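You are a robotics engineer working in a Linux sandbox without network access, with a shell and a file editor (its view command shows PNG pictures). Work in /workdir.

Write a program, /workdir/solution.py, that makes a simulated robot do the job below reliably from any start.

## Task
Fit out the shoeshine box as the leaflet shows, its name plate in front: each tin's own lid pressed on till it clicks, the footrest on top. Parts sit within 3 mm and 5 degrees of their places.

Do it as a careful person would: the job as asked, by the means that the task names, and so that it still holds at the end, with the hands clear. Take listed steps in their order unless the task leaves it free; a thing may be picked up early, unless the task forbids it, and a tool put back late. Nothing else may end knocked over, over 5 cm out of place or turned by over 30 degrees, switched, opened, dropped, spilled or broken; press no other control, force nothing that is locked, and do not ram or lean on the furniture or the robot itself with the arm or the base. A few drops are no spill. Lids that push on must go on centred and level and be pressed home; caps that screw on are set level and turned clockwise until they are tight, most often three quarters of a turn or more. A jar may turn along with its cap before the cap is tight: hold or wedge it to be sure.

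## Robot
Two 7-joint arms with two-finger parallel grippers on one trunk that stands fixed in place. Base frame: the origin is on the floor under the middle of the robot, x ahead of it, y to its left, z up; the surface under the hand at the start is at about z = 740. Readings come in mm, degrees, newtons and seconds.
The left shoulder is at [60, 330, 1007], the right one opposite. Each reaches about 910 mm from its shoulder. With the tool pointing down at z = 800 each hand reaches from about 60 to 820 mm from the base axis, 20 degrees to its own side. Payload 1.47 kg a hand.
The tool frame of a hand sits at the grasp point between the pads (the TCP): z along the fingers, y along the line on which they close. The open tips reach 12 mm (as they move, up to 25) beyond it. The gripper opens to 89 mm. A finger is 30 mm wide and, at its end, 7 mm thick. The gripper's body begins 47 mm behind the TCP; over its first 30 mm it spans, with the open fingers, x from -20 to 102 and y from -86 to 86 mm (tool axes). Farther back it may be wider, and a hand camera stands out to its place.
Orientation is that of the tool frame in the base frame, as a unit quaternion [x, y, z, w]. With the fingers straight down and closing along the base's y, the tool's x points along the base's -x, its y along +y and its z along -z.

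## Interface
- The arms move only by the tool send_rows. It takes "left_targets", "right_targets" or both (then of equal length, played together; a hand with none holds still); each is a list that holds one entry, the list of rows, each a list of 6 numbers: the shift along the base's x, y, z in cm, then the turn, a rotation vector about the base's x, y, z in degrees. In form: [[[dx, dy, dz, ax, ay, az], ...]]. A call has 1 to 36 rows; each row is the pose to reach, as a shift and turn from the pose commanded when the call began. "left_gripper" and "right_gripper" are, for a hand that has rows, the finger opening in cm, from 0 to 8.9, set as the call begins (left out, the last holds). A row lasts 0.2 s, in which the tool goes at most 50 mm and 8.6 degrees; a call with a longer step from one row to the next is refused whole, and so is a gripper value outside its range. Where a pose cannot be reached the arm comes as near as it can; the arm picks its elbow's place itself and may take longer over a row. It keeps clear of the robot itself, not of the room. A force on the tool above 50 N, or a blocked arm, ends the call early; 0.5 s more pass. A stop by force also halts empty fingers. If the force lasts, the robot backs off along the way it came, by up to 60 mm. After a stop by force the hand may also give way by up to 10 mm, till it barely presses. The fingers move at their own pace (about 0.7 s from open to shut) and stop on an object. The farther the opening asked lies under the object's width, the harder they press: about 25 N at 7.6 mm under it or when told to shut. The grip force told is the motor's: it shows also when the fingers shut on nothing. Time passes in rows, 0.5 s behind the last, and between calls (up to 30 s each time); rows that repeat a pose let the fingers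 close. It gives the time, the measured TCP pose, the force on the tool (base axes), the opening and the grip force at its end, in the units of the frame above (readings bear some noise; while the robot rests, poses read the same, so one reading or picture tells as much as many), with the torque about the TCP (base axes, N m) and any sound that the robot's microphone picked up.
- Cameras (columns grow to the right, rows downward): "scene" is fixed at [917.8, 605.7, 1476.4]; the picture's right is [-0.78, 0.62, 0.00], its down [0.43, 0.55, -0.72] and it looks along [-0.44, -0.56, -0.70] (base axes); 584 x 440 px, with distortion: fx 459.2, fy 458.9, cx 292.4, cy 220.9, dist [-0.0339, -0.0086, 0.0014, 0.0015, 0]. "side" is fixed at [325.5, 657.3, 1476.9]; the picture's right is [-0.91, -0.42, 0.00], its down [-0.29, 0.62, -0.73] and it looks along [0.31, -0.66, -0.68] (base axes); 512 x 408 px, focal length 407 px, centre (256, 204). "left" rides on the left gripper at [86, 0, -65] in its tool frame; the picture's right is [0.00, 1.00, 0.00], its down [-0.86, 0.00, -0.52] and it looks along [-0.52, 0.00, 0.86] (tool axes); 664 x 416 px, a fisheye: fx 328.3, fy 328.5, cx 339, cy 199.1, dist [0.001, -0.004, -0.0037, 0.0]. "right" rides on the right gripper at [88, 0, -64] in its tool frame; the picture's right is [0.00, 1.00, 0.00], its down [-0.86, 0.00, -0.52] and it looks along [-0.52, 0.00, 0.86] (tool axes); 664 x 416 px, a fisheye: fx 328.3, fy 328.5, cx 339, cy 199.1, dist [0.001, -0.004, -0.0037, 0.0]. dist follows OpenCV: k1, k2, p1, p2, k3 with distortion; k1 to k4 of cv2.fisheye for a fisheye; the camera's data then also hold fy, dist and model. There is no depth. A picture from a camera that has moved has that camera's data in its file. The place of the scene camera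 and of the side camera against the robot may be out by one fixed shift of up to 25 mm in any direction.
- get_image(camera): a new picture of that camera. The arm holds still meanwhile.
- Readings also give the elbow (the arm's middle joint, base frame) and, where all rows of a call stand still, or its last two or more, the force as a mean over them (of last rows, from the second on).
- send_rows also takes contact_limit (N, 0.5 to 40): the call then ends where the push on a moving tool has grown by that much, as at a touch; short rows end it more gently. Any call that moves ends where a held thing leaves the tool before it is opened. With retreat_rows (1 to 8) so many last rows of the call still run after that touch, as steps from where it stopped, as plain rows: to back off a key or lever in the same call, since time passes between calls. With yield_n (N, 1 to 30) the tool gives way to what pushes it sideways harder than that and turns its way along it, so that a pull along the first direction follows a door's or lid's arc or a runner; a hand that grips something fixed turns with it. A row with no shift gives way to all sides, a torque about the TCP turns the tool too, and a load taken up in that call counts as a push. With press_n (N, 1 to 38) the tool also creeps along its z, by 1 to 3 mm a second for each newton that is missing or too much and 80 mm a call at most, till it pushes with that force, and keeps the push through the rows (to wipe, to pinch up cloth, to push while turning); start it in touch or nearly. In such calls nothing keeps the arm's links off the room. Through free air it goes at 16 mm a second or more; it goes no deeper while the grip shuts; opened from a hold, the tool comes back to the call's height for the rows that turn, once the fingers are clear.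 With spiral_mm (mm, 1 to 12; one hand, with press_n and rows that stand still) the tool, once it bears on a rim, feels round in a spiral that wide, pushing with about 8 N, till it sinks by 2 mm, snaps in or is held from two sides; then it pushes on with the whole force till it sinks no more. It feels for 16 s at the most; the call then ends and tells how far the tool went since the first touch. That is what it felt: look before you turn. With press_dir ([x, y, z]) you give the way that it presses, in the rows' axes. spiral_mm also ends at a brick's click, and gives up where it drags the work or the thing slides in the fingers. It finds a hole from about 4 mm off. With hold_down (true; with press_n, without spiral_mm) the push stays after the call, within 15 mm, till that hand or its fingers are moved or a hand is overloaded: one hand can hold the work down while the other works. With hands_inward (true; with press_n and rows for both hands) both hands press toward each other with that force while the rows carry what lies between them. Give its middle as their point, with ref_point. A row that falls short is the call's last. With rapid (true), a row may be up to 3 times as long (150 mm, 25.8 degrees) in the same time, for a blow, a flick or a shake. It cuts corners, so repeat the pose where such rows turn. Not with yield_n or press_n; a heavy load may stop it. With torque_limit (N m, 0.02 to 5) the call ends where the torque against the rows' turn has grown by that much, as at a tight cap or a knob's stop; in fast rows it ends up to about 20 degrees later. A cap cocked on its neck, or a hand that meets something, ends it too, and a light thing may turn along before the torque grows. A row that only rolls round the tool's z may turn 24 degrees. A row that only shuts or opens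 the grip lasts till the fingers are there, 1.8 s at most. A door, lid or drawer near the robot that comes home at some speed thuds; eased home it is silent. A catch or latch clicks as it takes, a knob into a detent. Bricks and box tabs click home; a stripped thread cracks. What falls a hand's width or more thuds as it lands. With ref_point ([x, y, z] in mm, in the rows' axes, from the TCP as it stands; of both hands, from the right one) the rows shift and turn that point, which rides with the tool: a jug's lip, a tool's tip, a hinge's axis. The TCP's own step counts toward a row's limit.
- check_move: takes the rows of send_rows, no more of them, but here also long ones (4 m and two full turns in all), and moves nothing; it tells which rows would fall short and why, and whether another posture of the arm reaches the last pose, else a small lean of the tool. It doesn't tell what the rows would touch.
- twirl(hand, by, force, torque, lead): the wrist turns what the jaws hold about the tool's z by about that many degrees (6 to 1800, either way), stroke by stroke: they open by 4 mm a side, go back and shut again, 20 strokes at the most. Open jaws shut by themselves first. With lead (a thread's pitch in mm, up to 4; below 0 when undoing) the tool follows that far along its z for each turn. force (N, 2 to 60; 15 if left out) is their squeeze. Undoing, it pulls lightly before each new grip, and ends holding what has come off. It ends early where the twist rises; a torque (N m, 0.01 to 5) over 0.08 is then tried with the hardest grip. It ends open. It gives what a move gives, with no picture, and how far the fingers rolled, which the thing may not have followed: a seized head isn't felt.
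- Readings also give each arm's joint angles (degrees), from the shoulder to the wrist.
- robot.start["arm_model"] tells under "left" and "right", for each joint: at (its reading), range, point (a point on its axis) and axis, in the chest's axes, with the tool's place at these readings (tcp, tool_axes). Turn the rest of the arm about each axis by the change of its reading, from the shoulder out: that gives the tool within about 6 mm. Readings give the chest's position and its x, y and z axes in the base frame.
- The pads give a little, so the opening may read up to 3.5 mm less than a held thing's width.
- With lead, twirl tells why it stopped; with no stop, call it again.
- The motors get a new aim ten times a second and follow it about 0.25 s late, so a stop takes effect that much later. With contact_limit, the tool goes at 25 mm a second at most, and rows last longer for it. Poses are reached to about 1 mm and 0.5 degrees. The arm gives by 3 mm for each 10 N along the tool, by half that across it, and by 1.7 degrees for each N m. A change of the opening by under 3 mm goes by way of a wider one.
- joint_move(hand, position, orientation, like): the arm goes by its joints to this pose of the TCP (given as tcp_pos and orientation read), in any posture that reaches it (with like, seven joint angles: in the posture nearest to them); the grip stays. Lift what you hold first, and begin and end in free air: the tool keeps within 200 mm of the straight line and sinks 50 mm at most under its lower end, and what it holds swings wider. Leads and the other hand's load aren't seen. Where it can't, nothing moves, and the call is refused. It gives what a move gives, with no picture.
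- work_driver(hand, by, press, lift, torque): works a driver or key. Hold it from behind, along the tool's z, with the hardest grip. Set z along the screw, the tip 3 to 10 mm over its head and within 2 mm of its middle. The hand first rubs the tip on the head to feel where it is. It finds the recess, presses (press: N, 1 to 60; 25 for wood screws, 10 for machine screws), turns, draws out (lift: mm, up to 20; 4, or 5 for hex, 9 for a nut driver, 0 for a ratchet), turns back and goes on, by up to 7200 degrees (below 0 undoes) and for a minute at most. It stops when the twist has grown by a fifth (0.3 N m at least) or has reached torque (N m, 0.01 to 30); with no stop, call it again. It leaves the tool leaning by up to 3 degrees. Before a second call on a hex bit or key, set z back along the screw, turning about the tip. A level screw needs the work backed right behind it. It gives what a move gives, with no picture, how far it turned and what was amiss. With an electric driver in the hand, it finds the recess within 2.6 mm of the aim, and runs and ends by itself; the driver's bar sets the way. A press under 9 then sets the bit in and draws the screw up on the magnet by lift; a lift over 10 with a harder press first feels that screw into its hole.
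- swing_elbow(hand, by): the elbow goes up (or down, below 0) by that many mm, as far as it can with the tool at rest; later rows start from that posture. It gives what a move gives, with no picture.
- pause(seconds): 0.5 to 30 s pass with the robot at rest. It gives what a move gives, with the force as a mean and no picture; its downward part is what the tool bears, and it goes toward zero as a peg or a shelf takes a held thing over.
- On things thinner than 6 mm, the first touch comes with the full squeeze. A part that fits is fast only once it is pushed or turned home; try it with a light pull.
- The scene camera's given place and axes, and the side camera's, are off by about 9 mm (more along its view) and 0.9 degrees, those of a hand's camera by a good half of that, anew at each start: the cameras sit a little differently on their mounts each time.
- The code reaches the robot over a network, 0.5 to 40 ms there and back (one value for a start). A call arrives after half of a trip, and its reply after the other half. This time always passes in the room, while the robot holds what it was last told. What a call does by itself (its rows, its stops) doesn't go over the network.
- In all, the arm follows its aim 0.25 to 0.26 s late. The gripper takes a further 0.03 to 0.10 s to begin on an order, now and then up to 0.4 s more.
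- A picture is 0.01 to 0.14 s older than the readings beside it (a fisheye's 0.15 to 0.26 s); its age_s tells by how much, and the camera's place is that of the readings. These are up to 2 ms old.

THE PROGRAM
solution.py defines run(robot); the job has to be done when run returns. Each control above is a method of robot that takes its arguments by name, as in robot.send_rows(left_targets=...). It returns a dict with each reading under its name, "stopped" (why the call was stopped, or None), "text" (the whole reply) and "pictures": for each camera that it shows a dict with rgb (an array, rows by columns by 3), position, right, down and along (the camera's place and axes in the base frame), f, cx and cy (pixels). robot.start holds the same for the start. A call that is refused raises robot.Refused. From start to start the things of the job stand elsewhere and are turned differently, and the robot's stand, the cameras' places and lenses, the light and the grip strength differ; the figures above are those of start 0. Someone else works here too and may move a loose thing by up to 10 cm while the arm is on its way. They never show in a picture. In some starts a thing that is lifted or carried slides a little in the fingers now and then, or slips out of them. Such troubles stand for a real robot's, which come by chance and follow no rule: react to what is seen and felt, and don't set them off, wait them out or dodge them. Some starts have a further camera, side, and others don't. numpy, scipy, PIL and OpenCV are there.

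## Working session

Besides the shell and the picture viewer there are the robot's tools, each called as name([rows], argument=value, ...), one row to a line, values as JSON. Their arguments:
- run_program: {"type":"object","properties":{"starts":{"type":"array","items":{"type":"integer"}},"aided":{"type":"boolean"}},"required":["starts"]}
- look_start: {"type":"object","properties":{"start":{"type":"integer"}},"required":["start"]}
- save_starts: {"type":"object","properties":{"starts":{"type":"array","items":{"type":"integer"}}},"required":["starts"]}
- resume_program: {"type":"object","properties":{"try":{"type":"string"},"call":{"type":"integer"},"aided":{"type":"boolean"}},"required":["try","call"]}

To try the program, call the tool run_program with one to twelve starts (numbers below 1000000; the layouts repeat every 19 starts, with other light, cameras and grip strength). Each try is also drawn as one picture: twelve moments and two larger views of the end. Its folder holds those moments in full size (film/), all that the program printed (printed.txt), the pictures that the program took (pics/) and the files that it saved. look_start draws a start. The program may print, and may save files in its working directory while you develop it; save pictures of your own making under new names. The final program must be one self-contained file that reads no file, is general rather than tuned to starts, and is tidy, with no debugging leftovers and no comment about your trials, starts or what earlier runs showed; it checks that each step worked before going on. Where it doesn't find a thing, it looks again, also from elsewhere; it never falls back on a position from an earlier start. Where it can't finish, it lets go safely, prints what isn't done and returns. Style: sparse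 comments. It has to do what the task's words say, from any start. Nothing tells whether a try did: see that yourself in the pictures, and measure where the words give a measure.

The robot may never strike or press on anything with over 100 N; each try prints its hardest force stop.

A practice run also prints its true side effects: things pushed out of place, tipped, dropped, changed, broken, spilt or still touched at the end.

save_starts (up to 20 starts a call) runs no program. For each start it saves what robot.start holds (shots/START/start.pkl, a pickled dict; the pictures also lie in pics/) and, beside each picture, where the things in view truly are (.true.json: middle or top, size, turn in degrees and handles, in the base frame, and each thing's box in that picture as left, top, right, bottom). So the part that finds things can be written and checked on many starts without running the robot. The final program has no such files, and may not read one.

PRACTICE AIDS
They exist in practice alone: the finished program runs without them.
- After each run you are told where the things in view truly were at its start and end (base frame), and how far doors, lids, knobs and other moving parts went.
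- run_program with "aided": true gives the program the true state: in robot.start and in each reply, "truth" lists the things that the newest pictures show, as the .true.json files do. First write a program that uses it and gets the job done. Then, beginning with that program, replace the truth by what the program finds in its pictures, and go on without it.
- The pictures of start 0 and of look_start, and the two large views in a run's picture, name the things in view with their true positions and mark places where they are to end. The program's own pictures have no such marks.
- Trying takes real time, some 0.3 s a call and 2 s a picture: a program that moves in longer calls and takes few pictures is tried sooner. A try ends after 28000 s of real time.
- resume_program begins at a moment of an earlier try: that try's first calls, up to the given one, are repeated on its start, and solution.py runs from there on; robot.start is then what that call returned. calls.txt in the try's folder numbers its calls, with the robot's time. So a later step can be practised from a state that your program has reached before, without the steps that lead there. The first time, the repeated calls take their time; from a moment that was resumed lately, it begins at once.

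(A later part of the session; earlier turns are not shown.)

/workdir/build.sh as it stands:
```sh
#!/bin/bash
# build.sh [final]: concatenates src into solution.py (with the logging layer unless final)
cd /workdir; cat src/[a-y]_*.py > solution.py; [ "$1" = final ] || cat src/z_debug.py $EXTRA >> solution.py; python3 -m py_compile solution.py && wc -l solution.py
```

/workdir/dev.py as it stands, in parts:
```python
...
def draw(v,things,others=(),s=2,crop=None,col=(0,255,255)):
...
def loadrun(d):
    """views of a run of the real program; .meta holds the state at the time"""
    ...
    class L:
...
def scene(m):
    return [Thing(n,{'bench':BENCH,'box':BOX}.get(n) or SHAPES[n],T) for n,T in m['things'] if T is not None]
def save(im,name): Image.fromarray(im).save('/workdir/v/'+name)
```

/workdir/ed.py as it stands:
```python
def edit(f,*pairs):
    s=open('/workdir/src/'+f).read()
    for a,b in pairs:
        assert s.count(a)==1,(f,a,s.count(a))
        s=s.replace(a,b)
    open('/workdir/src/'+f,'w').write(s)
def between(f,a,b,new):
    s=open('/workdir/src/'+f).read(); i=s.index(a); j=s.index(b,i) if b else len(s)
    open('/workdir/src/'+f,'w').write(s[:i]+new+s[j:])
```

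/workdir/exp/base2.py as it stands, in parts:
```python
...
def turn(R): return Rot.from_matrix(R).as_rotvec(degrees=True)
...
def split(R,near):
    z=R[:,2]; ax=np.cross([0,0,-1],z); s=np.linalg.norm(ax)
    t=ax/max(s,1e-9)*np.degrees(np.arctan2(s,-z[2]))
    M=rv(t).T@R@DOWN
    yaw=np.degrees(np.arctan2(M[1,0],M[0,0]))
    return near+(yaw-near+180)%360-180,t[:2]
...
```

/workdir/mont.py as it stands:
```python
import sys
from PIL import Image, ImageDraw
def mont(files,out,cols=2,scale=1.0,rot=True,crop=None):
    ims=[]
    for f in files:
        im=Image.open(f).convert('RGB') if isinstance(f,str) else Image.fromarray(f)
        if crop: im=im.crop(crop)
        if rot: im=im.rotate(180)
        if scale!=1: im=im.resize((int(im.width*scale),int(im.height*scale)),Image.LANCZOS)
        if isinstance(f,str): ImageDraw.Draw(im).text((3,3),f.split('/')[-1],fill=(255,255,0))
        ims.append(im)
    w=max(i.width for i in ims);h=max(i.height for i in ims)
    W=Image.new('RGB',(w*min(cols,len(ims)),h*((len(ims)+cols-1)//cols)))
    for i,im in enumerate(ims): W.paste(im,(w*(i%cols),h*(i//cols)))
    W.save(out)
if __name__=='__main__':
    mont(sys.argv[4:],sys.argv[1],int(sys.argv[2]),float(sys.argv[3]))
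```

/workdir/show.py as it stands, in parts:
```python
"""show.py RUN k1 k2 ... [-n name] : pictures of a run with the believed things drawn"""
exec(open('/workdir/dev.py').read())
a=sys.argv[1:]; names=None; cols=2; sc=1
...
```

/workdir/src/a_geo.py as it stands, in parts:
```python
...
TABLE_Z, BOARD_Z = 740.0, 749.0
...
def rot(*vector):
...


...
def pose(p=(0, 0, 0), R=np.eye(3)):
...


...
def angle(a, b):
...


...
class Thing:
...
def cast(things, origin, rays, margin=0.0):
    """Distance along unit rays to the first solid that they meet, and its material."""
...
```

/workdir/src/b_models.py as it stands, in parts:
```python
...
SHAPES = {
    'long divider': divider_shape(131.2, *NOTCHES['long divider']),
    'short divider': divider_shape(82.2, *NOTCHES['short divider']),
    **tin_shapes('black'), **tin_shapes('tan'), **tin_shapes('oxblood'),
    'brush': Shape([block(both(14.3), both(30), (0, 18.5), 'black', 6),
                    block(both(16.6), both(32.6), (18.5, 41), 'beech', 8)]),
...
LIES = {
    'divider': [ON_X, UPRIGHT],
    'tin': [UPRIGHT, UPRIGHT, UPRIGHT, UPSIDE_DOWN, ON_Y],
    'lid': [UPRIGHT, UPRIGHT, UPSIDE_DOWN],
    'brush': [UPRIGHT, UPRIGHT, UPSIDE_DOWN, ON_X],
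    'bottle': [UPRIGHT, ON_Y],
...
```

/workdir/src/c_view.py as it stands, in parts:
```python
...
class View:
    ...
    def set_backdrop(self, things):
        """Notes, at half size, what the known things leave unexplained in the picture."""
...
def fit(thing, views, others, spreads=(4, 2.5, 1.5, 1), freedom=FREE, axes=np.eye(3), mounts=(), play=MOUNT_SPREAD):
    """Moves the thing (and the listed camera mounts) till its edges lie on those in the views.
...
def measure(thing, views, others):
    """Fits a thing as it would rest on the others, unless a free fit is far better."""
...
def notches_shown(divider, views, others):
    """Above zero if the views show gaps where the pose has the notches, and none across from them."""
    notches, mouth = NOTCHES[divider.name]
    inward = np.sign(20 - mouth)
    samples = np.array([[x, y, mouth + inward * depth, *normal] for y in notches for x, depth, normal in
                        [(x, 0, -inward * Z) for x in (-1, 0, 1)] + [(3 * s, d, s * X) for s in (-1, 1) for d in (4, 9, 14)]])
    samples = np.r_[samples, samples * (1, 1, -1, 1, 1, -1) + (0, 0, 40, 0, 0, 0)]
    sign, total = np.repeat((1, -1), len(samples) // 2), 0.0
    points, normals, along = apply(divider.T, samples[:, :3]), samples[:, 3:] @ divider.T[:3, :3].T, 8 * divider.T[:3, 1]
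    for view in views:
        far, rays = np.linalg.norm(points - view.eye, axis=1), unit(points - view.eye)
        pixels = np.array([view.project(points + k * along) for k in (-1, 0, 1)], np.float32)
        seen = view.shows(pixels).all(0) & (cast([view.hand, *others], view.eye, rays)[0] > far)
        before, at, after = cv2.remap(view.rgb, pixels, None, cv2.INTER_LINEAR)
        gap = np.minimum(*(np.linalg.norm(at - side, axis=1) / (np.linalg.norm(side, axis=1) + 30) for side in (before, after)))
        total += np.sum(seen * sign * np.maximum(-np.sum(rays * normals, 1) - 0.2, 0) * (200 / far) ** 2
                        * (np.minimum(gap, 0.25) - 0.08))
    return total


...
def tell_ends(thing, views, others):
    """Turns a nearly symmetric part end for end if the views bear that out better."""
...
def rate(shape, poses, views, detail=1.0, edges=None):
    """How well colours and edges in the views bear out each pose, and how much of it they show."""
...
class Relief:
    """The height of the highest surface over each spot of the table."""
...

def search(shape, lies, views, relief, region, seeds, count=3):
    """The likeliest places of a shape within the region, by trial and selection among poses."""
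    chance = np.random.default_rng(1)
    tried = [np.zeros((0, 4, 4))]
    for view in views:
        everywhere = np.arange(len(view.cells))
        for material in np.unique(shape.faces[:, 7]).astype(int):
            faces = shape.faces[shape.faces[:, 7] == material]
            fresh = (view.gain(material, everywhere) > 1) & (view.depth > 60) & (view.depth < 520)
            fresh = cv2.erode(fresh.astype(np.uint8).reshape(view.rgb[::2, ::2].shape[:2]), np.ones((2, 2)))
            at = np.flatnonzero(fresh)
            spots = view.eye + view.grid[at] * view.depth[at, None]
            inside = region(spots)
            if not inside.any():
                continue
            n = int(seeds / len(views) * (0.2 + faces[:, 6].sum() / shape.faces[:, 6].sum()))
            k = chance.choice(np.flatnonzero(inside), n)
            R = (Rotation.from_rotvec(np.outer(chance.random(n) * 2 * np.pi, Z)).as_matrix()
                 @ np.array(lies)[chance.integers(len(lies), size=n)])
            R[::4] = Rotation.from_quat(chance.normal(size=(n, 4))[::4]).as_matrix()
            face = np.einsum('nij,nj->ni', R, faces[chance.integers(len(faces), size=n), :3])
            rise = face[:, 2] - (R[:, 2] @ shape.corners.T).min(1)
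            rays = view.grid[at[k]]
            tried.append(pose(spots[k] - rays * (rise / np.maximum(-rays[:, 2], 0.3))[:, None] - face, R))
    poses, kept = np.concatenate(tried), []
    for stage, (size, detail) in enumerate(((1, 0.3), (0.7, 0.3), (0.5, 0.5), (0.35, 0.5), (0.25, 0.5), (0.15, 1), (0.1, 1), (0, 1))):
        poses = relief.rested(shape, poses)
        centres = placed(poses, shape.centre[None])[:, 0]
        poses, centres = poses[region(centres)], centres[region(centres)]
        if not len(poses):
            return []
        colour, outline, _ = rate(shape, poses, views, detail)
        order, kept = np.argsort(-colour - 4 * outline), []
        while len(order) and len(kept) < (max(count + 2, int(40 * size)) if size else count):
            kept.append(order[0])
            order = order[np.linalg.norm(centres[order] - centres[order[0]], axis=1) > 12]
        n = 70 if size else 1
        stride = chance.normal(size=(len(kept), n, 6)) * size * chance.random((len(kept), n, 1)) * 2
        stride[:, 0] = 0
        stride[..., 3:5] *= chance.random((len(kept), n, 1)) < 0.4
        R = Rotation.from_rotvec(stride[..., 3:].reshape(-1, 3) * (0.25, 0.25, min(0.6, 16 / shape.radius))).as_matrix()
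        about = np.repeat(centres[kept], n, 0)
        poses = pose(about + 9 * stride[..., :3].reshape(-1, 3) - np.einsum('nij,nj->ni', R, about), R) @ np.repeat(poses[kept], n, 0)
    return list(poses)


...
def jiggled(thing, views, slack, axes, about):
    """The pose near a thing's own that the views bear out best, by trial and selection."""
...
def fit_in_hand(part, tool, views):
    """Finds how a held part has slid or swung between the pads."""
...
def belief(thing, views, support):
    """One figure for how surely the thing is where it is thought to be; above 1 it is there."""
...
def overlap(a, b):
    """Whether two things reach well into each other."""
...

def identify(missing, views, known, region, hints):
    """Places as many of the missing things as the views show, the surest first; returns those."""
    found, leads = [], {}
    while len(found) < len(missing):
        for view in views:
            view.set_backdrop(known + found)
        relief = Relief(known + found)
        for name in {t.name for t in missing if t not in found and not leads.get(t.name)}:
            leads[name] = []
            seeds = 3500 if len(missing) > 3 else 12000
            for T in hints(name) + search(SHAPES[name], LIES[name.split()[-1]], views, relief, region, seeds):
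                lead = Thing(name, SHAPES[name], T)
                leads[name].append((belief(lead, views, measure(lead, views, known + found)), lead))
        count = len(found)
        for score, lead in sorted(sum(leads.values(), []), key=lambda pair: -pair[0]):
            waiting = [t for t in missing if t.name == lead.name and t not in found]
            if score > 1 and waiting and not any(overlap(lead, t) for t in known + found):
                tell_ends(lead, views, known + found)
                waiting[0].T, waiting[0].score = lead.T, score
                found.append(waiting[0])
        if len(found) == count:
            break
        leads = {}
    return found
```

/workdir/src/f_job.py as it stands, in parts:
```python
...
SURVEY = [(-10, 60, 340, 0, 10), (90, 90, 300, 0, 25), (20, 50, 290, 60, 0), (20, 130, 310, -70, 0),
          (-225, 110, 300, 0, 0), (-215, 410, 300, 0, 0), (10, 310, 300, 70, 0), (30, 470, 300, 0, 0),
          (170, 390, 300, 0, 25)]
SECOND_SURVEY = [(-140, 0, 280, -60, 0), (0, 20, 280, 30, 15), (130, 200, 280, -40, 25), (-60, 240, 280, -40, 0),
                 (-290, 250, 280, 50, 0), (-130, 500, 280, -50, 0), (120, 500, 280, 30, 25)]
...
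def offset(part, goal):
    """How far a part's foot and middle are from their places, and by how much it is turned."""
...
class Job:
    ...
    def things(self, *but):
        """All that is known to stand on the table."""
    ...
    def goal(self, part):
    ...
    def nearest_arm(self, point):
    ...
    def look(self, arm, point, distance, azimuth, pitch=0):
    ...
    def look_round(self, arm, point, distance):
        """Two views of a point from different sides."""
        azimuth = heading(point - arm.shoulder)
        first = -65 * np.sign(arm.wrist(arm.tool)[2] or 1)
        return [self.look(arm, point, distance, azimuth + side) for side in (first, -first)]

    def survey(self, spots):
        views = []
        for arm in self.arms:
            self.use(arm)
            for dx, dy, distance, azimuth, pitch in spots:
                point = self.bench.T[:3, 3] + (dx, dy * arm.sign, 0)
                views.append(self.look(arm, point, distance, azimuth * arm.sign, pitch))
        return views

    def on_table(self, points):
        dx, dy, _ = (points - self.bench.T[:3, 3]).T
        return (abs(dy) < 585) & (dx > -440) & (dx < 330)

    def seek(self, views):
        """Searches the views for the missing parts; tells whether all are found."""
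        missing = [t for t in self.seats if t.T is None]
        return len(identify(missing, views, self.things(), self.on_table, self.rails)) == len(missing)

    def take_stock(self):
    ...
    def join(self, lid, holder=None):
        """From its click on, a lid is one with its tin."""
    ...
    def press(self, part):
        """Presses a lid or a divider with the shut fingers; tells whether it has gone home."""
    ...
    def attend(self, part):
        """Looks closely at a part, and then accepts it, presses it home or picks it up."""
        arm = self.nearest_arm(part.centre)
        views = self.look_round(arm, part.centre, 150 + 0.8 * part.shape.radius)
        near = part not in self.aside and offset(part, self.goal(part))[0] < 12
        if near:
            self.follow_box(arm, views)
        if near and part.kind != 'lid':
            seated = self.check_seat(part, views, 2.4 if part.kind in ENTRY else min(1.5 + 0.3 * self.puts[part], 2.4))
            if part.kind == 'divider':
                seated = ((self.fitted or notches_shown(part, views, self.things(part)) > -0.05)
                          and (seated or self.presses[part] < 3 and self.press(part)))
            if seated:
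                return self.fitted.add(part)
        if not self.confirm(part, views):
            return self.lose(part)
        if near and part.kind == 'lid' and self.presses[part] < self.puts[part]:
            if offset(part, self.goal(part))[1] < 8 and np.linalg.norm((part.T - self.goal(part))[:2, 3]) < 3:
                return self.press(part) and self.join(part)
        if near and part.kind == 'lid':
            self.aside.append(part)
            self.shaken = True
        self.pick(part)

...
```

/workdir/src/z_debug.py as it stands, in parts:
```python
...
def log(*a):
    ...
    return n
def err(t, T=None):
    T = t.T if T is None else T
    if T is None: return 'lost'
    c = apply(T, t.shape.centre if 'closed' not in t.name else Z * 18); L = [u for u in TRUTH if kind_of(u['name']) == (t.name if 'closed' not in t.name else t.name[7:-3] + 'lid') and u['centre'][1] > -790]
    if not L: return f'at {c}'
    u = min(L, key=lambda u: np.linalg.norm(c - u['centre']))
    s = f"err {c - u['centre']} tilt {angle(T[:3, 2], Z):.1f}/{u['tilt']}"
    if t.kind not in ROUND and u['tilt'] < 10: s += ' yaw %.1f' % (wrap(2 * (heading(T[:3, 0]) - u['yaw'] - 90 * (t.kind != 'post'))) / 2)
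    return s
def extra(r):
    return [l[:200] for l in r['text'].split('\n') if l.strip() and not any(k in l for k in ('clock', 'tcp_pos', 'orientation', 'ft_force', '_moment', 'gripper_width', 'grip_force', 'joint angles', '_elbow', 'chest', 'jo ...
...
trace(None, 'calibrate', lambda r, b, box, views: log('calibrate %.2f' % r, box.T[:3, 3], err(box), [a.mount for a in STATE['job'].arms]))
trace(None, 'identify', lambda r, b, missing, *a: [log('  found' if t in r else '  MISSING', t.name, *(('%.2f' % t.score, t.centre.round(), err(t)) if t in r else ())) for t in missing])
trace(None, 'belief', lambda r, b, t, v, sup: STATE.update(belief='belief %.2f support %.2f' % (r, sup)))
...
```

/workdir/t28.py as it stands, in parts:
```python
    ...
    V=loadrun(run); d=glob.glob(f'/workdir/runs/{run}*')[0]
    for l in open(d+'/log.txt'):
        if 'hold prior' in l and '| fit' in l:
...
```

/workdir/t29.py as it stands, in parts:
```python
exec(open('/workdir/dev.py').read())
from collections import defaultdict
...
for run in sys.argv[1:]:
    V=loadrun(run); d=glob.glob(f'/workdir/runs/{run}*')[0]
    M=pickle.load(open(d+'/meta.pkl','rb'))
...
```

View /workdir/v/a.png

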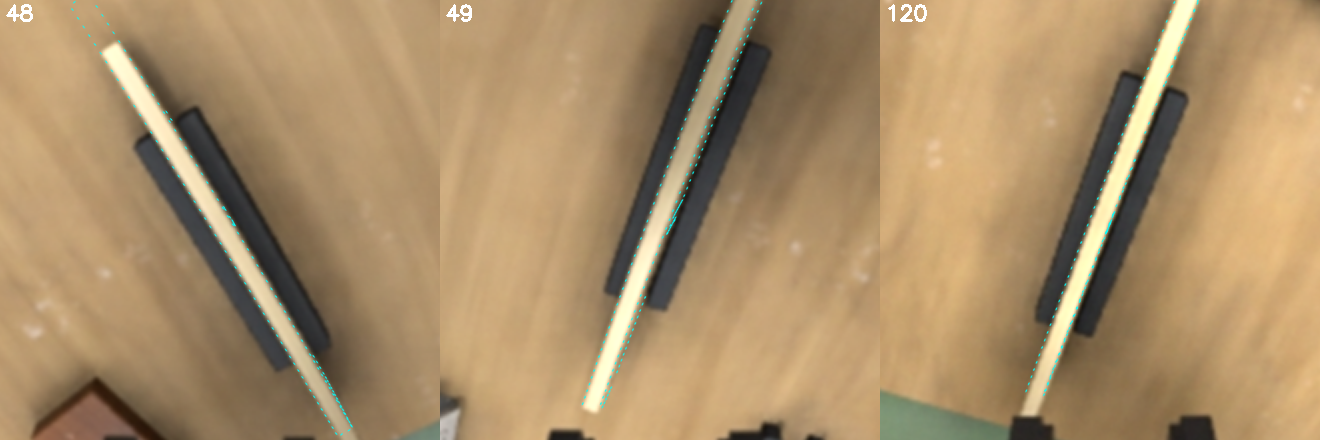

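```bash
cd /workdir && cat > /tmp/e1.py <<'E'
from ed import *
between('c_view.py','def measure_closely(','def fit_in_hand(','''def slid(thing, views):
    """A long thing's pose, shifted lengthwise to where its ends show best."""
    shape, axis = thing.shape, np.ptp(thing.shape.corners, axis=0).argmax()
    poses = thing.T @ pose(np.outer(np.arange(-30, 31), np.eye(3)[axis]))
    colour, outline, _ = rate(shape, poses, views)
    ends = rate(shape, poses, views, edges=shape.edges[abs(shape.edges[:, 3 + axis]) < 0.5])[1]
    return poses[np.argmax(outline + 0.1 * colour + 0.4 * ends)]


def measure_closely(thing, views, others):
    """Measures a thing, and tries whether it leans on something or lies further along."""
    results = [(measure(thing, views, others), thing.T)]
    if results[0][0] < 0.48:
        size = np.ptp(thing.shape.corners, axis=0)
        slack = np.r_[3, 3, 3, np.degrees(10 / np.sqrt(size @ size - size ** 2))]
        thing.T = jiggled(thing, views, slack, thing.T[:3, :3], thing.centre)
        results.append((0.8 * fit(thing, views, others, (2, 1.5, 1)), thing.T))
    if thing.shape.radius > 60:
        thing.T = max(results, key=lambda result: result[0])[1]
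        thing.T = slid(thing, views)
        results.append((measure(thing, views, others), thing.T))
    support, thing.T = max(results, key=lambda result: result[0])
    return support


''')
E
PYTHONPATH=. python3 /tmp/e1.py; cat > t25.py <<'E'
"""re-measure the confirm views of runs against truth; usage: t25.py kinds run..."""
exec(open('/workdir/dev.py').read())
import re
src=open('/workdir/src/z_debug.py').read(); exec(src[src.index('def err('):src.index('def extra')])
for run in sys.argv[2:]:
  for d in sorted(glob.glob(f'/workdir/runs/{run}*')):
    V=loadrun(d); L=open(d+'/log.txt').read().split('\n== '); seen=Counter()
    for blk in L[1:]:
        m=re.match(r'([a-z ]+?)( ASIDE)? pic (\d+)',blk)
        if m[1]=='review' or ' confirm' not in blk or m[1].split()[-1] not in sys.argv[1]: continue
        seen[m[1]]+=1
        if seen[m[1]]>9: continue
        k=int(m[3]); n=2 if d.split('/')[-1]<'023' else 3; views=[V[k+i] for i in range(n)]; S=scene(views[-1].meta); TRUTH=views[-1].meta['truth']
        p=min([t for t in S if t.name==m[1]],key=lambda t:angle(t.centre-views[0].eye,views[0].T[:3,2]))
        O=[t for t in S if t is not p]
        for v in views: v.set_backdrop(O)
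        old=re.search(r'confirm.*',blk)[0][8:]
        s=measure_closely(p,views,O); b=belief(p,views,s); tell_ends(p,views,O); e=err(p)
        f=lambda e: np.array(re.search(r'\[(.*?)\]',e)[1].split(),float)
        t=np.array(re.search(r'tilt (.*?)/(\d+)',e).groups(),float)
        if abs(f(e)).max()>1.3 or abs(f(old)).max()>1.3 or (abs(t[0]-t[1])>3 and p.kind!='divider') or b<1: print(d[-11:],k,p.name,'b %.2f s %.2f'%(b,s),e,'| was',old.replace('belief','b').replace('support','s'),flush=True)
        V.cache.clear()
E
(OMP_NUM_THREADS=1 python3 t25.py divider,post,footrest,tin,lid 019_start63 019_start69 > o1.txt 2>&1 &) ; time OMP_NUM_THREADS=1 python3 t25.py divider,post,footrest,tin,lid 019_start66 018 > o2.txt 2>&1; while pgrep -f t25.py >/dev/null; do sleep 3; done; cat o1.txt o2.txt | sed -E 's/ +/ /g; s/_start//; s/ yaw [-0-9.]+//g'
```

```text
01963 48 short divider b 1.25 s 0.54 err [-0.36 14.86 -0.57] tilt 9.3/9 | was True b 1.27 s 0.57 err [-0.2 15.4 -0.5] tilt 9.1/9
01963 57 short divider b 1.49 s 0.80 err [-0.81 -0.67 -0. ] tilt 0.0/0 | was True b 1.31 s 0.71 err [-0.8 15.1 -0. ] tilt 0.0/0
01963 66 short divider b 1.39 s 0.73 err [-0.86 -1.09 -0. ] tilt 0.0/0 | was True b 1.22 s 0.65 err [-0.7 15.6 -0. ] tilt 0.0/0
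01963 75 short divider b 1.41 s 0.73 err [-0.87 -0.76 -0. ] tilt 0.0/0 | was True b 1.25 s 0.65 err [-0.8 15.9 -0. ] tilt 0.0/0
01963 84 short divider b 1.41 s 0.74 err [ 0.05 -0.69 -0. ] tilt 0.0/0 | was True b 1.24 s 0.64 err [ 0.1 17.8 -0. ] tilt 0.0/0
01963 93 short divider b 1.44 s 0.78 err [-0.44 -0.29 -0. ] tilt 0.0/0 | was True b 1.31 s 0.71 err [-0.4 16.9 -0. ] tilt 0.0/0
01963 102 short divider b 1.41 s 0.75 err [-0.5 -0.88 -0. ] tilt 0.0/0 | was True b 1.27 s 0.69 err [-0.4 16.2 -0. ] tilt 0.0/0
01963 222 black lid b 1.49 s 0.52 err [-0.32 -0.85 -3.38] tilt 7.7/9 | was True b 1.39 s 0.49 err [-0.9 -2. -6.1] tilt 12.9/9
01963 226 black lid b 1.38 s 0.66 err [-0.83 -1.12 0.33] tilt 3.2/0 | was True b 1.15 s 0.59 err [-0.9 -1.5 -3.9] tilt 9.3/0
01963 434 post b 2.06 s 0.75 err [-0.33 -0.55 -0.86] tilt 84.7/85 | was True b 1.96 s 0.69 err [-0.1 -1.5 -1.5] tilt 85.8/85
01963 444 post b 1.89 s 0.70 err [-1.46 0.2 -0. ] tilt 90.0/90 | was True b 1.90 s 0.70 err [-1.5 0.2 -0. ] tilt 90.0/90
01969 48 short divider b 1.57 s 0.56 err [-0.51 0.07 1.34] tilt 0.2/0 | was True b 1.58 s 0.56 err [-0.5 0.2 1. ] tilt 0.2/0
01969 136 black lid b 1.52 s 0.56 err [ 0.12 0.11 -1.01] tilt 42.3/47 | was True b 1.55 s 0.59 err [ 0. -0. -0.7] tilt 43.2/47
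01969 156 tan lid b 1.60 s 0.59 err [-0.26 -0.26 -0.5 ] tilt 0.0/0 | was True b 1.46 s 0.50 err [-0.5 0. -3.7] tilt 0.0/0
01969 158 tan lid b 1.66 s 0.65 err [ 0.03 0.54 -0.5 ] tilt 0.0/0 | was True b 1.40 s 0.50 err [ 0.3 0.4 -3.7] tilt 0.0/0
01969 166 tan tin b -0.16 s 0.15 err [237.76 58.44 20.7 ] tilt 31.5/0 | was False b -0.16 s 0.14 err [228.6 68.8 17.2] tilt 0.0/0
01969 397 footrest b 2.11 s 0.81 err [-105.15 178.26 -9. ] tilt 180.0/180 | was True b 2.11 s 0.80 err [-105.1 178.3 -9. ] tilt 180.0/180
01966 104 tan tin b 1.47 s 0.71 err [-1.67 0.07 0.15] tilt 0.0/0 | was True b 1.47 s 0.72 err [-1.8 -0.1 0.1] tilt 0.0/0
01966 142 black lid b 1.43 s 0.70 err [-0.56 0.68 0.5 ] tilt 0.0/0 | was True b 1.28 s 0.65 err [-1.1 1.4 -2.7] tilt 0.0/0
01966 144 black lid b 1.43 s 0.71 err [-0.85 0.48 0.5 ] tilt 0.0/0 | was True b 1.21 s 0.58 err [-0.5 0.1 -2.7] tilt 0.3/0
01966 162 black lid b 1.40 s 0.71 err [-1.38 0.21 -0.5 ] tilt 0.0/4 | was True b 1.10 s 0.56 err [-0.9 -0.5 -3.7] tilt 3.3/4
01966 164 black lid b 1.39 s 0.68 err [-0.77 0.47 0.5 ] tilt 0.0/0 | was True b 1.00 s 0.50 err [ 0.3 0.2 -2.7] tilt 0.7/0
01966 176 black lid b 1.42 s 0.70 err [-0.44 -0.13 0.5 ] tilt 0.0/0 | was True b 1.25 s 0.64 err [-1.1 0.6 -2.7] tilt 0.0/0
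01966 186 black tin b 1.48 s 0.57 err [-0.77 1.35 0.15] tilt 180.0/180 | was True b 1.58 s 0.63 err [-0.7 0.7 0.2] tilt 0.0/180
01966 226 tan lid b 0.67 s 0.46 err [ 0. -0.37 0.3 ] tilt 180.0/180 | was False b 0.68 s 0.45 err [ 2.2 2.2 -7. ] tilt 0.7/180
01966 231 tan lid b 1.01 s 0.43 err [-2.51 0.71 0.3 ] tilt 180.0/180 | was False b 0.76 s 0.51 err [-0.2 -0.3 -9.7] tilt 0.0/180
01966 236 tan lid b 1.09 s 0.42 err [-1.37 0.68 0.3 ] tilt 180.0/180 | was True b 0.82 s 0.50 err [-0.6 -0.2 2.8] tilt 5.8/180
01966 238 tan lid b 0.50 s 0.42 err [ 0.36 -0.23 0.3 ] tilt 180.0/180 | was False b 0.67 s 0.46 err [ 2.1 -1.3 2.8] tilt 5.8/180
01966 261 tan lid b 1.14 s 0.39 err [-1.32 -0.73 0.3 ] tilt 180.0/180 | was False b 0.75 s 0.47 err [-0.2 -0.2 -9.3] tilt 7.5/180
01966 284 tan lid b 0.67 s 0.45 err [-1.57 0.95 0.3 ] tilt 180.0/180 | was False b 0.67 s 0.43 err [-0.6 0.2 -9.6] tilt 8.9/180
01966 307 tan lid b 0.60 s 0.40 err [-1.32 0.02 0.3 ] tilt 180.0/180 | was False b 0.67 s 0.47 err [-0.1 -0.1 -9.4] tilt 5.0/180
01966 485 tan tin b 0.93 s 0.47 err [-0.68 0.22 0.1 ] tilt 0.2/0 | was True b 0.95 s 0.47 err [-0.3 0.2 -0.5] tilt 0.3/0
01839 140 post b 1.71 s 0.50 err [ 0.36 -0.58 -0.38] tilt 90.4/90 | was True b 1.29 s 0.33 err [ 14.6 -13.1 -7. ] tilt 90.0/90
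01839 150 long divider b 1.47 s 0.65 err [-0.3 2.98 0.29] tilt 177.9/0 | was True b 1.50 s 0.66 err [-0.3 -0.1 0. ] tilt 0.0/0
real	5m2.552s
user	4m23.675s
sys	0m31.812s
```

```bash
cd /workdir && cat > /tmp/e1.py <<'E'
from ed import *
edit('c_view.py',
("(cast([view.hand, *others], view.eye, rays)[0] > far)\n        before","(cast([view.hand, *others], view.eye, rays)[0] > far + 1)\n        before"),
("results.append((measure(thing, views, others), thing.T))\n    support","results.append((0.98 * measure(thing, views, others), thing.T))\n    support"))
edit('f_job.py',
("""        if near and part.kind == 'lid' and self.presses[part] < self.puts[part]:
            if offset(part, self.goal(part))[1] < 8 and np.linalg.norm((part.T - self.goal(part))[:2, 3]) < 3:
                return self.press(part) and self.join(part)
        if near and part.kind == 'lid':
            self.aside.append(part)
""","""        shift, turn = offset(part, self.goal(part))
        if near and part.kind == 'divider' and shift < 2.4 and turn < 3:
            return self.fitted.add(part)
        if near and part.kind == 'lid':
            if self.presses[part] <= self.puts[part] and shift < 4.5 and turn < 8:
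                return self.press(part) and self.join(part)
            self.aside.append(part)
"""),
('''        """Two views of a point from different sides."""''','''        """Three views of a point from different sides."""'''),
("for side in (first, -first)]","for side in (first, 0, -first)]"))
E
PYTHONPATH=. python3 /tmp/e1.py; grep -A12 -E "^== (oxblood tin pic 170|tan lid pic 240) " runs/019_start63/log.txt | cut -c1-170 | grep -E "STAGED|MISSING|LOST"; OMP_NUM_THREADS=1 python3 - <<'E'
exec(open('/workdir/dev.py').read())
V=loadrun('019_start63'); ims=[]
for ks,n in (((173,174,175),'oxblood polish tin'),((243,244,245),'tan polish lid')):
    for k in ks:
        v=V[k]; u=[u for u in v.meta['truth'] if n in u['name']][0]; print(u['centre'],u['tilt'],np.linalg.norm(v.eye-u['centre']))
        ims.append(draw(v,[],[],3,(u['centre'],200)))
save(np.concatenate([np.concatenate(ims[i:i+3],1) for i in (0,3)],0),'a.png')
E
```

```text
 STAGED oxblood tin [ 571. -159.  862.] box [612. -69.]
 LOST oxblood tin last fit 0.79 pic 172 call 1301
  MISSING oxblood tin
  MISSING oxblood tin
  MISSING oxblood tin
 STAGED tan lid [ 539. -166.  858.] box [612. -68.]
 LOST tan lid last fit 0.81 pic 242 call 1542
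  MISSING tan lid
  MISSING tan lid
  MISSING tan lid
[587.0, -157.0, 781.0] 48 252.65922561965763
[587.0, -157.0, 781.0] 48 250.53222544034173
[587.0, -157.0, 781.0] 48 256.03397931084
[555.0, -170.0, 776.0] 146 253.62971423303097
[555.0, -170.0, 776.0] 146 259.8342447282643
[555.0, -170.0, 776.0] 146 260.84311343462946
```

View /workdir/v/a.png

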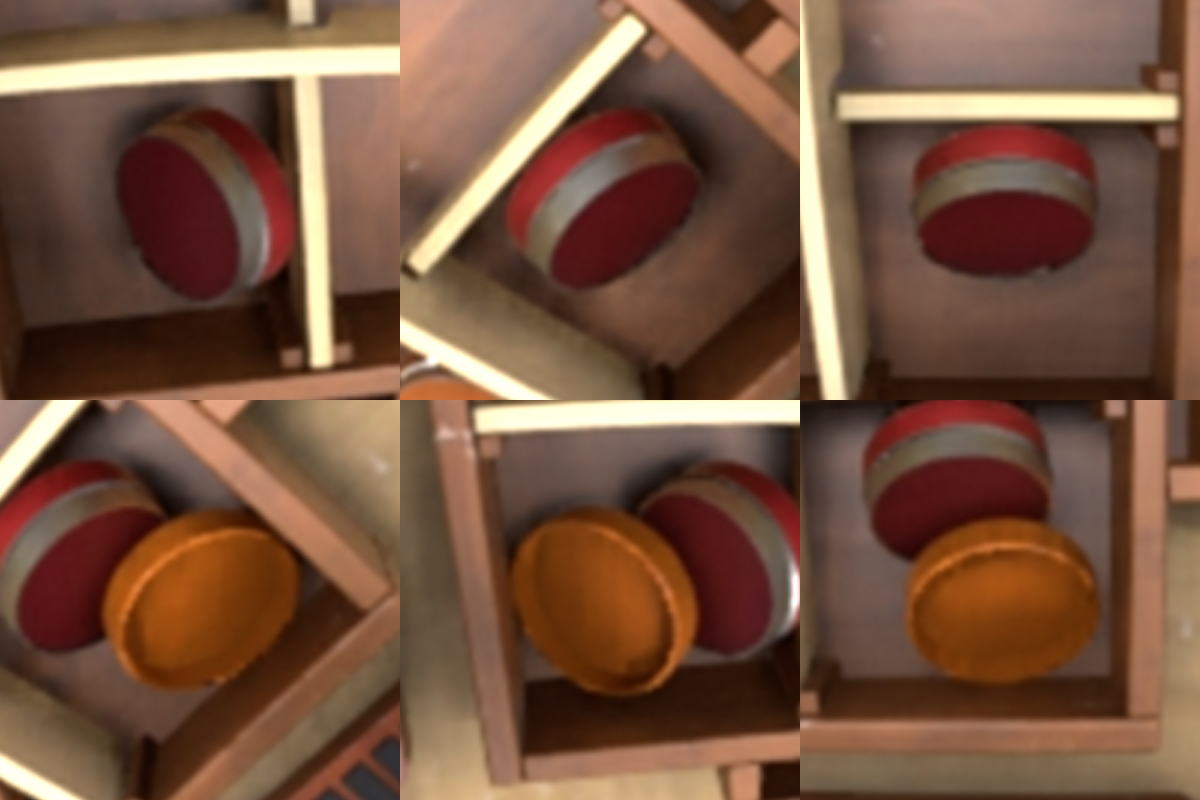

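```bash
cd /workdir && cat > t30.py <<'E'
exec(open('/workdir/dev.py').read())
src=open('/workdir/src/z_debug.py').read(); exec(src[src.index('def err('):src.index('def extra')])
V=loadrun(sys.argv[1]); name=sys.argv[2]; ks=eval(sys.argv[3]); views=[V[k] for k in ks]; m=views[-1].meta; TRUTH=m['truth']
S=scene(m); bench=S[0]
def region(p):
    dx,dy,_=(p-bench.T[:3,3]).T
    return (abs(dy)<585)&(dx>-440)&(dx<330)
for v in views: v.set_backdrop(S)
t=time.time()
for T in search(SHAPES[name],LIES[name.split()[-1]],views,Relief(S),region,12000):
    p=Thing(name,SHAPES[name],T); print('lead',err(p),np.ravel(rate(p.shape,T[None],views)))
    s=measure(p,views,S); print('   measure %.2f b %.2f'%(s,belief(p,views,s)),err(p),np.ravel(rate(p.shape,p.T[None],views)),[o.name for o in S if overlap(p,o)])
    p.T=T; s=measure_closely(p,views,S); print('   closely %.2f b %.2f'%(s,belief(p,views,s)),err(p),np.ravel(rate(p.shape,p.T[None],views)),[o.name for o in S if overlap(p,o)])
print(time.time()-t)
E
export OMP_NUM_THREADS=1; python3 t30.py 019_start63 "oxblood tin" "173,174,175" & python3 t30.py 019_start63 "tan lid" "243,244,245" > o2.txt; wait; cat o2.txt; grep -n -B1 -A6 "STAGED dauber" runs/019*/log.txt | grep -E "STAGED|LOST|MISSING|found" | cut -c1-170
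```

```text
lead err [ -2.13  -3.21 -10.24] tilt 169.8/48 [0.26 0.21 2.92]
   measure 0.31 b 0.59 err [ -1.68  -2.93 -13.85] tilt 180.0/48 [0.17 0.2  2.89] []
   closely 0.31 b 0.59 err [ -1.68  -2.93 -13.85] tilt 180.0/48 [0.17 0.2  2.89] []
lead err [-0.02  2.25 12.55] tilt 169.8/48 [0.2  0.15 2.98]
   measure 0.21 b 0.36 err [-0.22  1.21 20.38] tilt 169.4/48 [0.01 0.14 3.  ] []
   closely 0.30 b 0.65 err [-0.14 -1.76  3.36] tilt 153.1/48 [0.08 0.26 2.93] []
lead err [ -4.25 -15.36  -6.93] tilt 159.6/48 [0.37 0.09 2.99]
   measure 0.20 b 0.33 err [ -0.7  -17.31 -12.91] tilt 177.5/48 [0.5  0.05 2.88] []
   closely 0.24 b 0.54 err [-1.23 -3.37 -9.08] tilt 172.3/48 [0.22 0.2  2.93] []
6.972916603088379
lead err [ -0.08   0.54 -11.39] tilt 6.0/146 [0.91 0.25 2.99]
   measure 0.32 b 0.81 err [  0.72   0.3  -14.  ] tilt 0.0/146 [0.81 0.24 2.99] []
   closely 0.32 b 0.81 err [  0.72   0.3  -14.  ] tilt 0.0/146 [0.81 0.24 2.99] []
lead err [0.66 0.27 1.99] tilt 45.2/146 [0.73 0.23 3.  ]
   measure 0.31 b 0.79 err [ 0.43  0.04 -7.45] tilt 15.3/146 [0.72 0.25 3.  ] []
   closely 0.31 b 0.79 err [ 0.43  0.04 -7.45] tilt 15.3/146 [0.72 0.25 3.  ] []
lead err [ 11.82   4.45 -12.3 ] tilt 176.1/146 [0.69 0.14 3.  ]
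   measure 0.26 b 0.56 err [ 12.14   5.09 -14.  ] tilt 180.0/146 [0.65 0.13 3.  ] []
   closely 0.35 b 1.00 err [ -0.28   1.57 -10.61] tilt 164.1/146 [0.8  0.34 3.  ] []
6.707134008407593
runs/019_start63/log.txt:515: STAGED dauber [655.  22. 805.] box [612. -69.]
runs/019_start63/log.txt-517- LOST dauber last fit 0.66 pic 388 call 2042
runs/019_start63/log.txt-518-  found dauber 1.23 [655.  22. 792.] err [-0.9 -0.2  0.7] tilt 0.0/0
runs/019_start66/log.txt:551: STAGED dauber [548. 144. 851.] box [665.  34.]
runs/019_start66/log.txt-553- LOST dauber last fit 0.69 pic 511 call 1667
runs/019_start66/log.txt-554-  MISSING dauber
runs/019_start66/log.txt-555-  found dauber 1.15 [557. 146. 793.] err [-0.8  1.1 -0.9] tilt 24.8/22
runs/019_start69/log.txt:448: STAGED dauber [730. 101. 851.] box [616. -67.]
runs/019_start69/log.txt-450- LOST dauber last fit 0.50 pic 305 call 1127
runs/019_start69/log.txt-451-  found dauber 1.15 [729.  99. 784.] err [ 0.1 -0.5  0.8] tilt 0.0/0
```

```bash
cd /workdir && cat > /tmp/e1.py <<'E'
from ed import *
edit('c_view.py',
('''def search(shape, lies, views, relief, region, seeds, count=3):
    """The likeliest places of a shape within the region, by trial and selection among poses."""
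''','''def search(shape, lies, views, relief, region, seeds, count=3):
    """The likeliest poses of a shape within the region, by trial and selection; without lies, in any turn."""
'''),
("""            R = (Rotation.from_rotvec(np.outer(chance.random(n) * 2 * np.pi, Z)).as_matrix()
                 @ np.array(lies)[chance.integers(len(lies), size=n)])
            R[::4] = Rotation.from_quat(chance.normal(size=(n, 4))[::4]).as_matrix()
""","""            R = Rotation.from_quat(chance.normal(size=(n, 4))).as_matrix()
            if lies:
                usual = rot(np.outer(chance.random(n) * 360, Z)) @ chance.choice(lies, n)
                R[np.arange(n) % 4 > 0] = usual[np.arange(n) % 4 > 0]
"""),
("""        order, kept = np.argsort(-colour - 4 * outline), []
""","""        order, kept = np.argsort(-colour - 4 * outline), []
        marks = np.c_[centres, poses[:, :3, 2] * (0 if lies else 30)]
"""),
("order = order[np.linalg.norm(centres[order] - centres[order[0]], axis=1) > 12]","order = order[np.linalg.norm(marks[order] - marks[order[0]], axis=1) > 12]"),
("stride[..., 3:5] *= chance.random((len(kept), n, 1)) < 0.4","stride[..., 3:5] *= chance.random((len(kept), n, 1)) < (0.4 if lies else 1)"),
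("""            seeds = 3500 if len(missing) > 3 else 12000
            for T in hints(name) + search(SHAPES[name], LIES[name.split()[-1]], views, relief, region, seeds):
""","""            poses = hints(name)
            for lies, seeds in [(LIES[name.split()[-1]], 3500 if many else 12000)] + [(None, 20000)] * (not many):
                poses += search(SHAPES[name], lies, views, relief, region, seeds)
            for T in poses:
"""),
("    found, leads = [], {}\n","    found, leads, many = [], {}, len(missing) > 3\n"))
E
PYTHONPATH=. python3 /tmp/e1.py; sed -i 's/LIES\[name.split()\[-1\]\],views,Relief(S),region,12000/None,views,Relief(S),region,20000/' t30.py; export OMP_NUM_THREADS=1; python3 t30.py 019_start63 "oxblood tin" "173,174,175" & python3 t30.py 019_start63 "tan lid" "243,244,245" > o2.txt; wait; cat o2.txt;  python3 t30.py 019_start66 "dauber" "512,513,514"
```

```text
lead err [-0.09 -0.62 -1.21] tilt 49.4/48 [0.23 0.46 2.96]
   measure 0.50 b 1.19 err [ 0.19 -0.97  1.17] tilt 47.5/48 [0.17 0.48 2.97] []
   closely 0.50 b 1.19 err [ 0.19 -0.97  1.17] tilt 47.5/48 [0.17 0.48 2.97] []
lead err [ 0.7  -0.27 -2.47] tilt 141.0/48 [0.22 0.3  2.86]
   measure 0.36 b 0.65 err [ 1.91 -0.39 -8.13] tilt 163.5/48 [0.12 0.22 2.77] []
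   closely 0.38 b 0.86 err [ 1.44 -1.    0.9 ] tilt 140.5/48 [0.24 0.33 2.87] []
lead err [ -1.02  -3.43 -10.17] tilt 169.7/48 [0.28 0.21 2.85]
   measure 0.33 b 0.59 err [  0.46  -3.3  -13.85] tilt 180.0/48 [0.18 0.19 2.84] []
   closely 0.33 b 0.59 err [  0.46  -3.3  -13.85] tilt 180.0/48 [0.18 0.19 2.84] []
6.188080549240112
lead err [-0.58  0.03  0.11] tilt 142.9/146 [0.69 0.47 3.  ]
   measure 0.50 b 1.34 err [-0.44  0.05  0.95] tilt 144.2/146 [0.65 0.49 3.  ] []
   closely 0.50 b 1.34 err [-0.44  0.05  0.95] tilt 144.2/146 [0.65 0.49 3.  ] []
lead err [ 0.12  1.28 -6.81] tilt 162.9/146 [0.84 0.37 3.  ]
   measure 0.41 b 0.94 err [  0.86  -0.42 -14.  ] tilt 180.0/146 [0.79 0.27 2.97] []
   closely 0.41 b 1.14 err [ 1.14  1.15 -5.43] tilt 161.8/146 [0.76 0.4  3.  ] []
lead err [ 1.09  0.87 -6.61] tilt 162.5/146 [0.86 0.31 3.  ]
   measure 0.41 b 0.92 err [  0.92  -0.47 -14.  ] tilt 180.0/146 [0.74 0.26 2.97] []
   closely 0.62 b 1.49 err [-0.24 -0.11  0.53] tilt 147.2/146 [0.76 0.49 3.  ] []
5.3916590213775635
lead err [255.37 111.61 -12.83] tilt 52.2/22 [1.06 0.03 0.52]
   measure 0.15 b 0.34 err [256.36 112.27 -18.33] tilt 81.2/22 [0.89 0.02 0.51] []
   closely 0.15 b 0.34 err [256.36 112.27 -18.33] tilt 81.2/22 [0.89 0.02 0.51] []
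lead err [280.97 115.22  16.84] tilt 34.0/22 [0.94 0.05 0.52]
   measure 0.21 b 0.31 err [283.67 117.11  21.23] tilt 66.2/22 [0.65 0.01 0.52] []
   closely 0.21 b 0.31 err [283.67 117.11  21.23] tilt 66.2/22 [0.65 0.01 0.52] []
lead err [273.88 112.93   6.89] tilt 63.0/22 [1.02 0.02 0.52]
   measure 0.19 b 0.35 err [269.98 110.68   8.59] tilt 92.6/22 [0.84 0.   0.53] []
   closely 0.19 b 0.35 err [269.98 110.68   8.59] tilt 92.6/22 [0.84 0.   0.53] []
4.6527698040008545
```

```bash
cd /workdir && export OMP_NUM_THREADS=1; python3 show.py 019_start66 512 513 514 515; cat > /tmp/p.txt <<'E'
E
sed -e 's/return (abs(dy)<585).*/return np.linalg.norm(p[:,:2]-(548,144),axis=1)<150/' t30.py > /tmp/t30b.py; python3 /tmp/t30b.py 019_start66 "dauber" "512,513,514"
```

```text
lead err [-1.1   1.09 -1.19] tilt 22.2/22 [1.09 0.26 2.98]
   measure 0.48 b 1.04 err [-0.85  1.51 -0.9 ] tilt 24.9/22 [0.95 0.25 2.98] []
   closely 0.48 b 1.04 err [-0.85  1.51 -0.9 ] tilt 24.9/22 [0.95 0.25 2.98] []
lead err [ 5.71  0.94 20.88] tilt 21.2/22 [0.83 0.14 3.  ]
   measure 0.21 b 0.28 err [ 5.55  1.28 39.32] tilt 2.4/22 [0.29 0.03 3.  ] []
   closely 0.23 b 0.47 err [13.1  -0.23 29.81] tilt 10.2/22 [0.13 0.17 2.99] []
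lead err [-4.29 -0.35 -0.29] tilt 8.9/22 [1.11 0.07 2.93]
   measure 0.54 b 1.19 err [-1.55  0.69 -0.01] tilt 24.1/22 [1.09 0.28 3.  ] []
   closely 0.54 b 1.19 err [-1.55  0.69 -0.01] tilt 24.1/22 [1.09 0.28 3.  ] []
5.946073532104492
```

View /workdir/v/a.png

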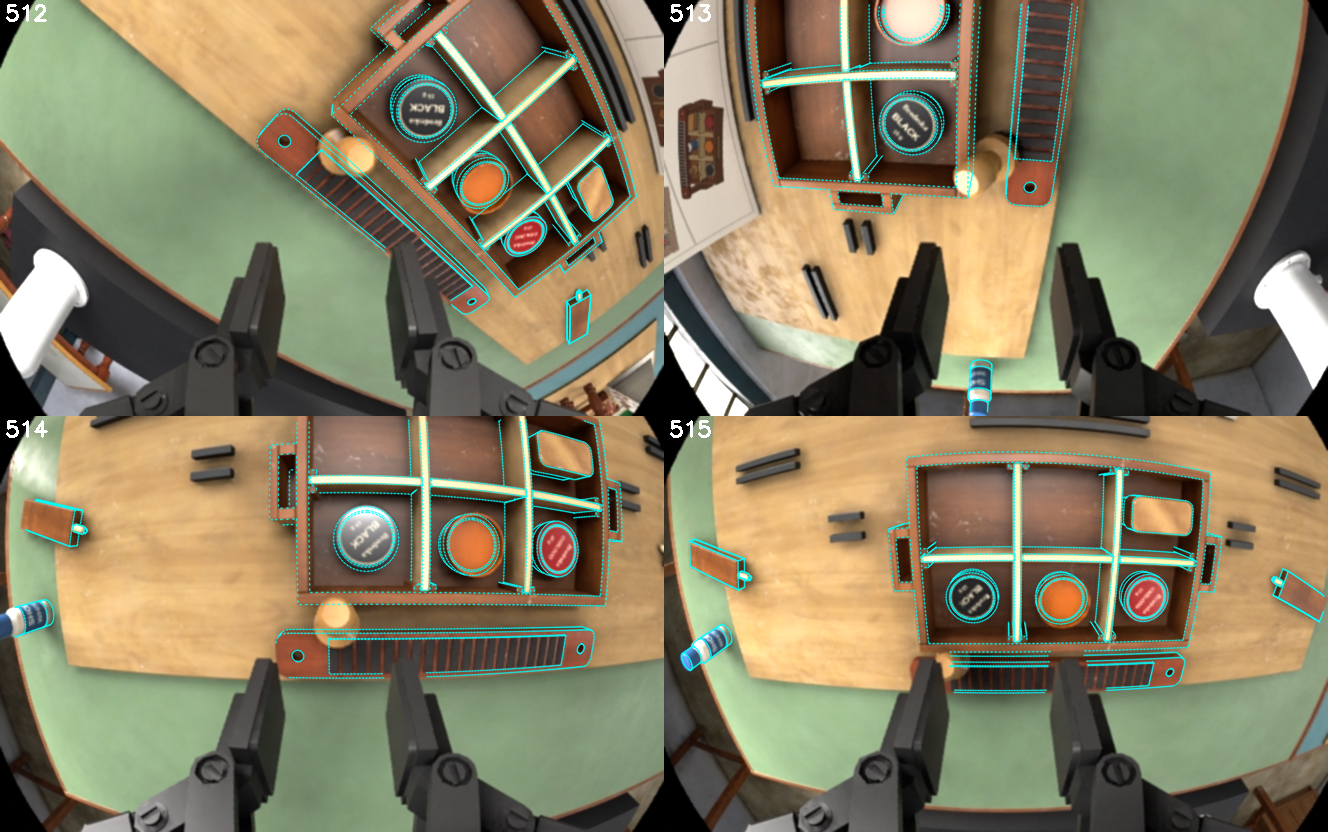

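```bash
cd /workdir && cat > /tmp/e1.py <<'E'
from ed import *
edit('c_view.py',
("def identify(missing, views, known, region, hints):","def identify(missing, views, known, region, hints, bar=1.0):"),
("if score > 1 and waiting","if score > bar and waiting"))
edit('f_job.py',
('''    def seek(self, views):
        """Searches the views for the missing parts; tells whether all are found."""
        missing = [t for t in self.seats if t.T is None]
        return len(identify(missing, views, self.things(), self.on_table, self.rails)) == len(missing)
''','''    def seek(self, views, region=None):
        """Searches the views for the missing parts; tells whether all are found."""
        missing = [t for t in self.seats if t.T is None]
        return len(identify(missing, views, self.things(), region or self.on_table, self.rails)) == len(missing)

    def seek_round(self, point, distance):
        views = self.look_round(self.nearest_arm(point), point, distance)
        self.seek(views, lambda points: np.linalg.norm((points - point)[:, :2], axis=1) < 170)
        return views
'''),
("""        views = []
        if part in self.last_seen:
            point = np.r_[self.last_seen[part][:2], BOARD_Z]
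            arm = self.nearest_arm(point)
            views = self.look_round(arm, point, 290) + [self.look(arm, point + X * 60, 290, 0, 20)]
            self.seek(views)
        for spots in (SURVEY, SECOND_SURVEY):
            if part.T is None:
                views += self.survey(spots)
                self.seek(views)
""","""        views = self.seek_round(np.r_[self.last_seen[part][:2], BOARD_Z], 290) if part in self.last_seen else []
        for spots in (SURVEY, SECOND_SURVEY):
            if part.T is None:
                views += self.survey(spots)
                self.seek(views)
            if part.T is None and identify([part], views, self.things(), self.on_table, self.rails, bar=0.5):
                guess, part.T = part.centre, None
                views += self.seek_round(guess, 200)
"""))
edit('z_debug.py',("lambda r, b, missing, *a: [log(","lambda r, b, missing, *a, **k: [log("))
E
PYTHONPATH=. python3 /tmp/e1.py; ./build.sh; cat t6.py; sed -n 1,200p exp/model.py | head -5
```

```text
2055 solution.py
from dev import *
for s in map(int,sys.argv[1:]):
    V,M=load(RUN[s]); W=[v for v in V if v.tag=='survey']; TR=truths(V); t0=time.time()
    f=[t for t in TR if t['name']=='footrest'][0]['centre']; B=np.array([f[0]+145,f[1],749])
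    T=find_box([W[0],W[2],W[len(W)//2],W[len(W)//2+2]],[Thing("bench",BENCH,pose((640,0,749)))]); e0=np.r_[T[:2,3]-B[:2],turn_of(T)[2]]
    box=Thing('box',BOX,T); sup=calibrate(box,W); T=box.T
    print(s,'box',e0,np.r_[T[:2,3]-B[:2],turn_of(T)[2]],round(sup,2),round(time.time()-t0))
    known=[Thing('bench',BENCH,T),box]
    region=lambda p:(abs(p[:,1]-T[1,3])<580)&(p[:,0]>T[0,3]-400)&(p[:,0]<T[0,3]+300)
    parts=[Thing(n,SHAPES[n]) for st in STEPS for n,_ in st]
    found=identify(parts,W,known,region,lambda n:[T@pose(p) for p in ((135,0,0),(115,335,0),(115,-335,0))] if 'div' in n else ())
    line=[]
    for th in parts:
        if th not in found: print(s,'  MISSING',th.name); line.append('-'); continue
        tt=min([t for t in TR if kind_of(t['name'])==th.name],key=lambda t:np.linalg.norm(th.centre-t['centre']),default=None)
        e=th.centre-tt['centre'] if tt else np.full(3,np.nan)
        if not(abs(e).max()<2) or abs(angle(th.T[:3,2],Z)-tt['tilt'])>2: print(s,'%13s'%th.name,e.round(1),'tilt',angle(th.T[:3,2],Z).round(1),tt and tt['tilt'],round(th.score,2))
        line.append('%.1f'%th.score)
    print(s,' '.join(line),round(time.time()-t0),flush=True)
    pickle.dump([(t.name,t.T) for t in known+found],open(f'found{s}.pkl','wb'))

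ARM_MODEL = {'left': {'point': [[60.0, 330.0, 0.0]]}, 'right': {'point': [[60.0, -330.0, 0.0]]}}
```

```bash
cd /workdir
OMP_NUM_THREADS=1 nohup python3 t6.py $(seq 19 37) > o1.txt 2>&1 &
```

```text
(no output)
```

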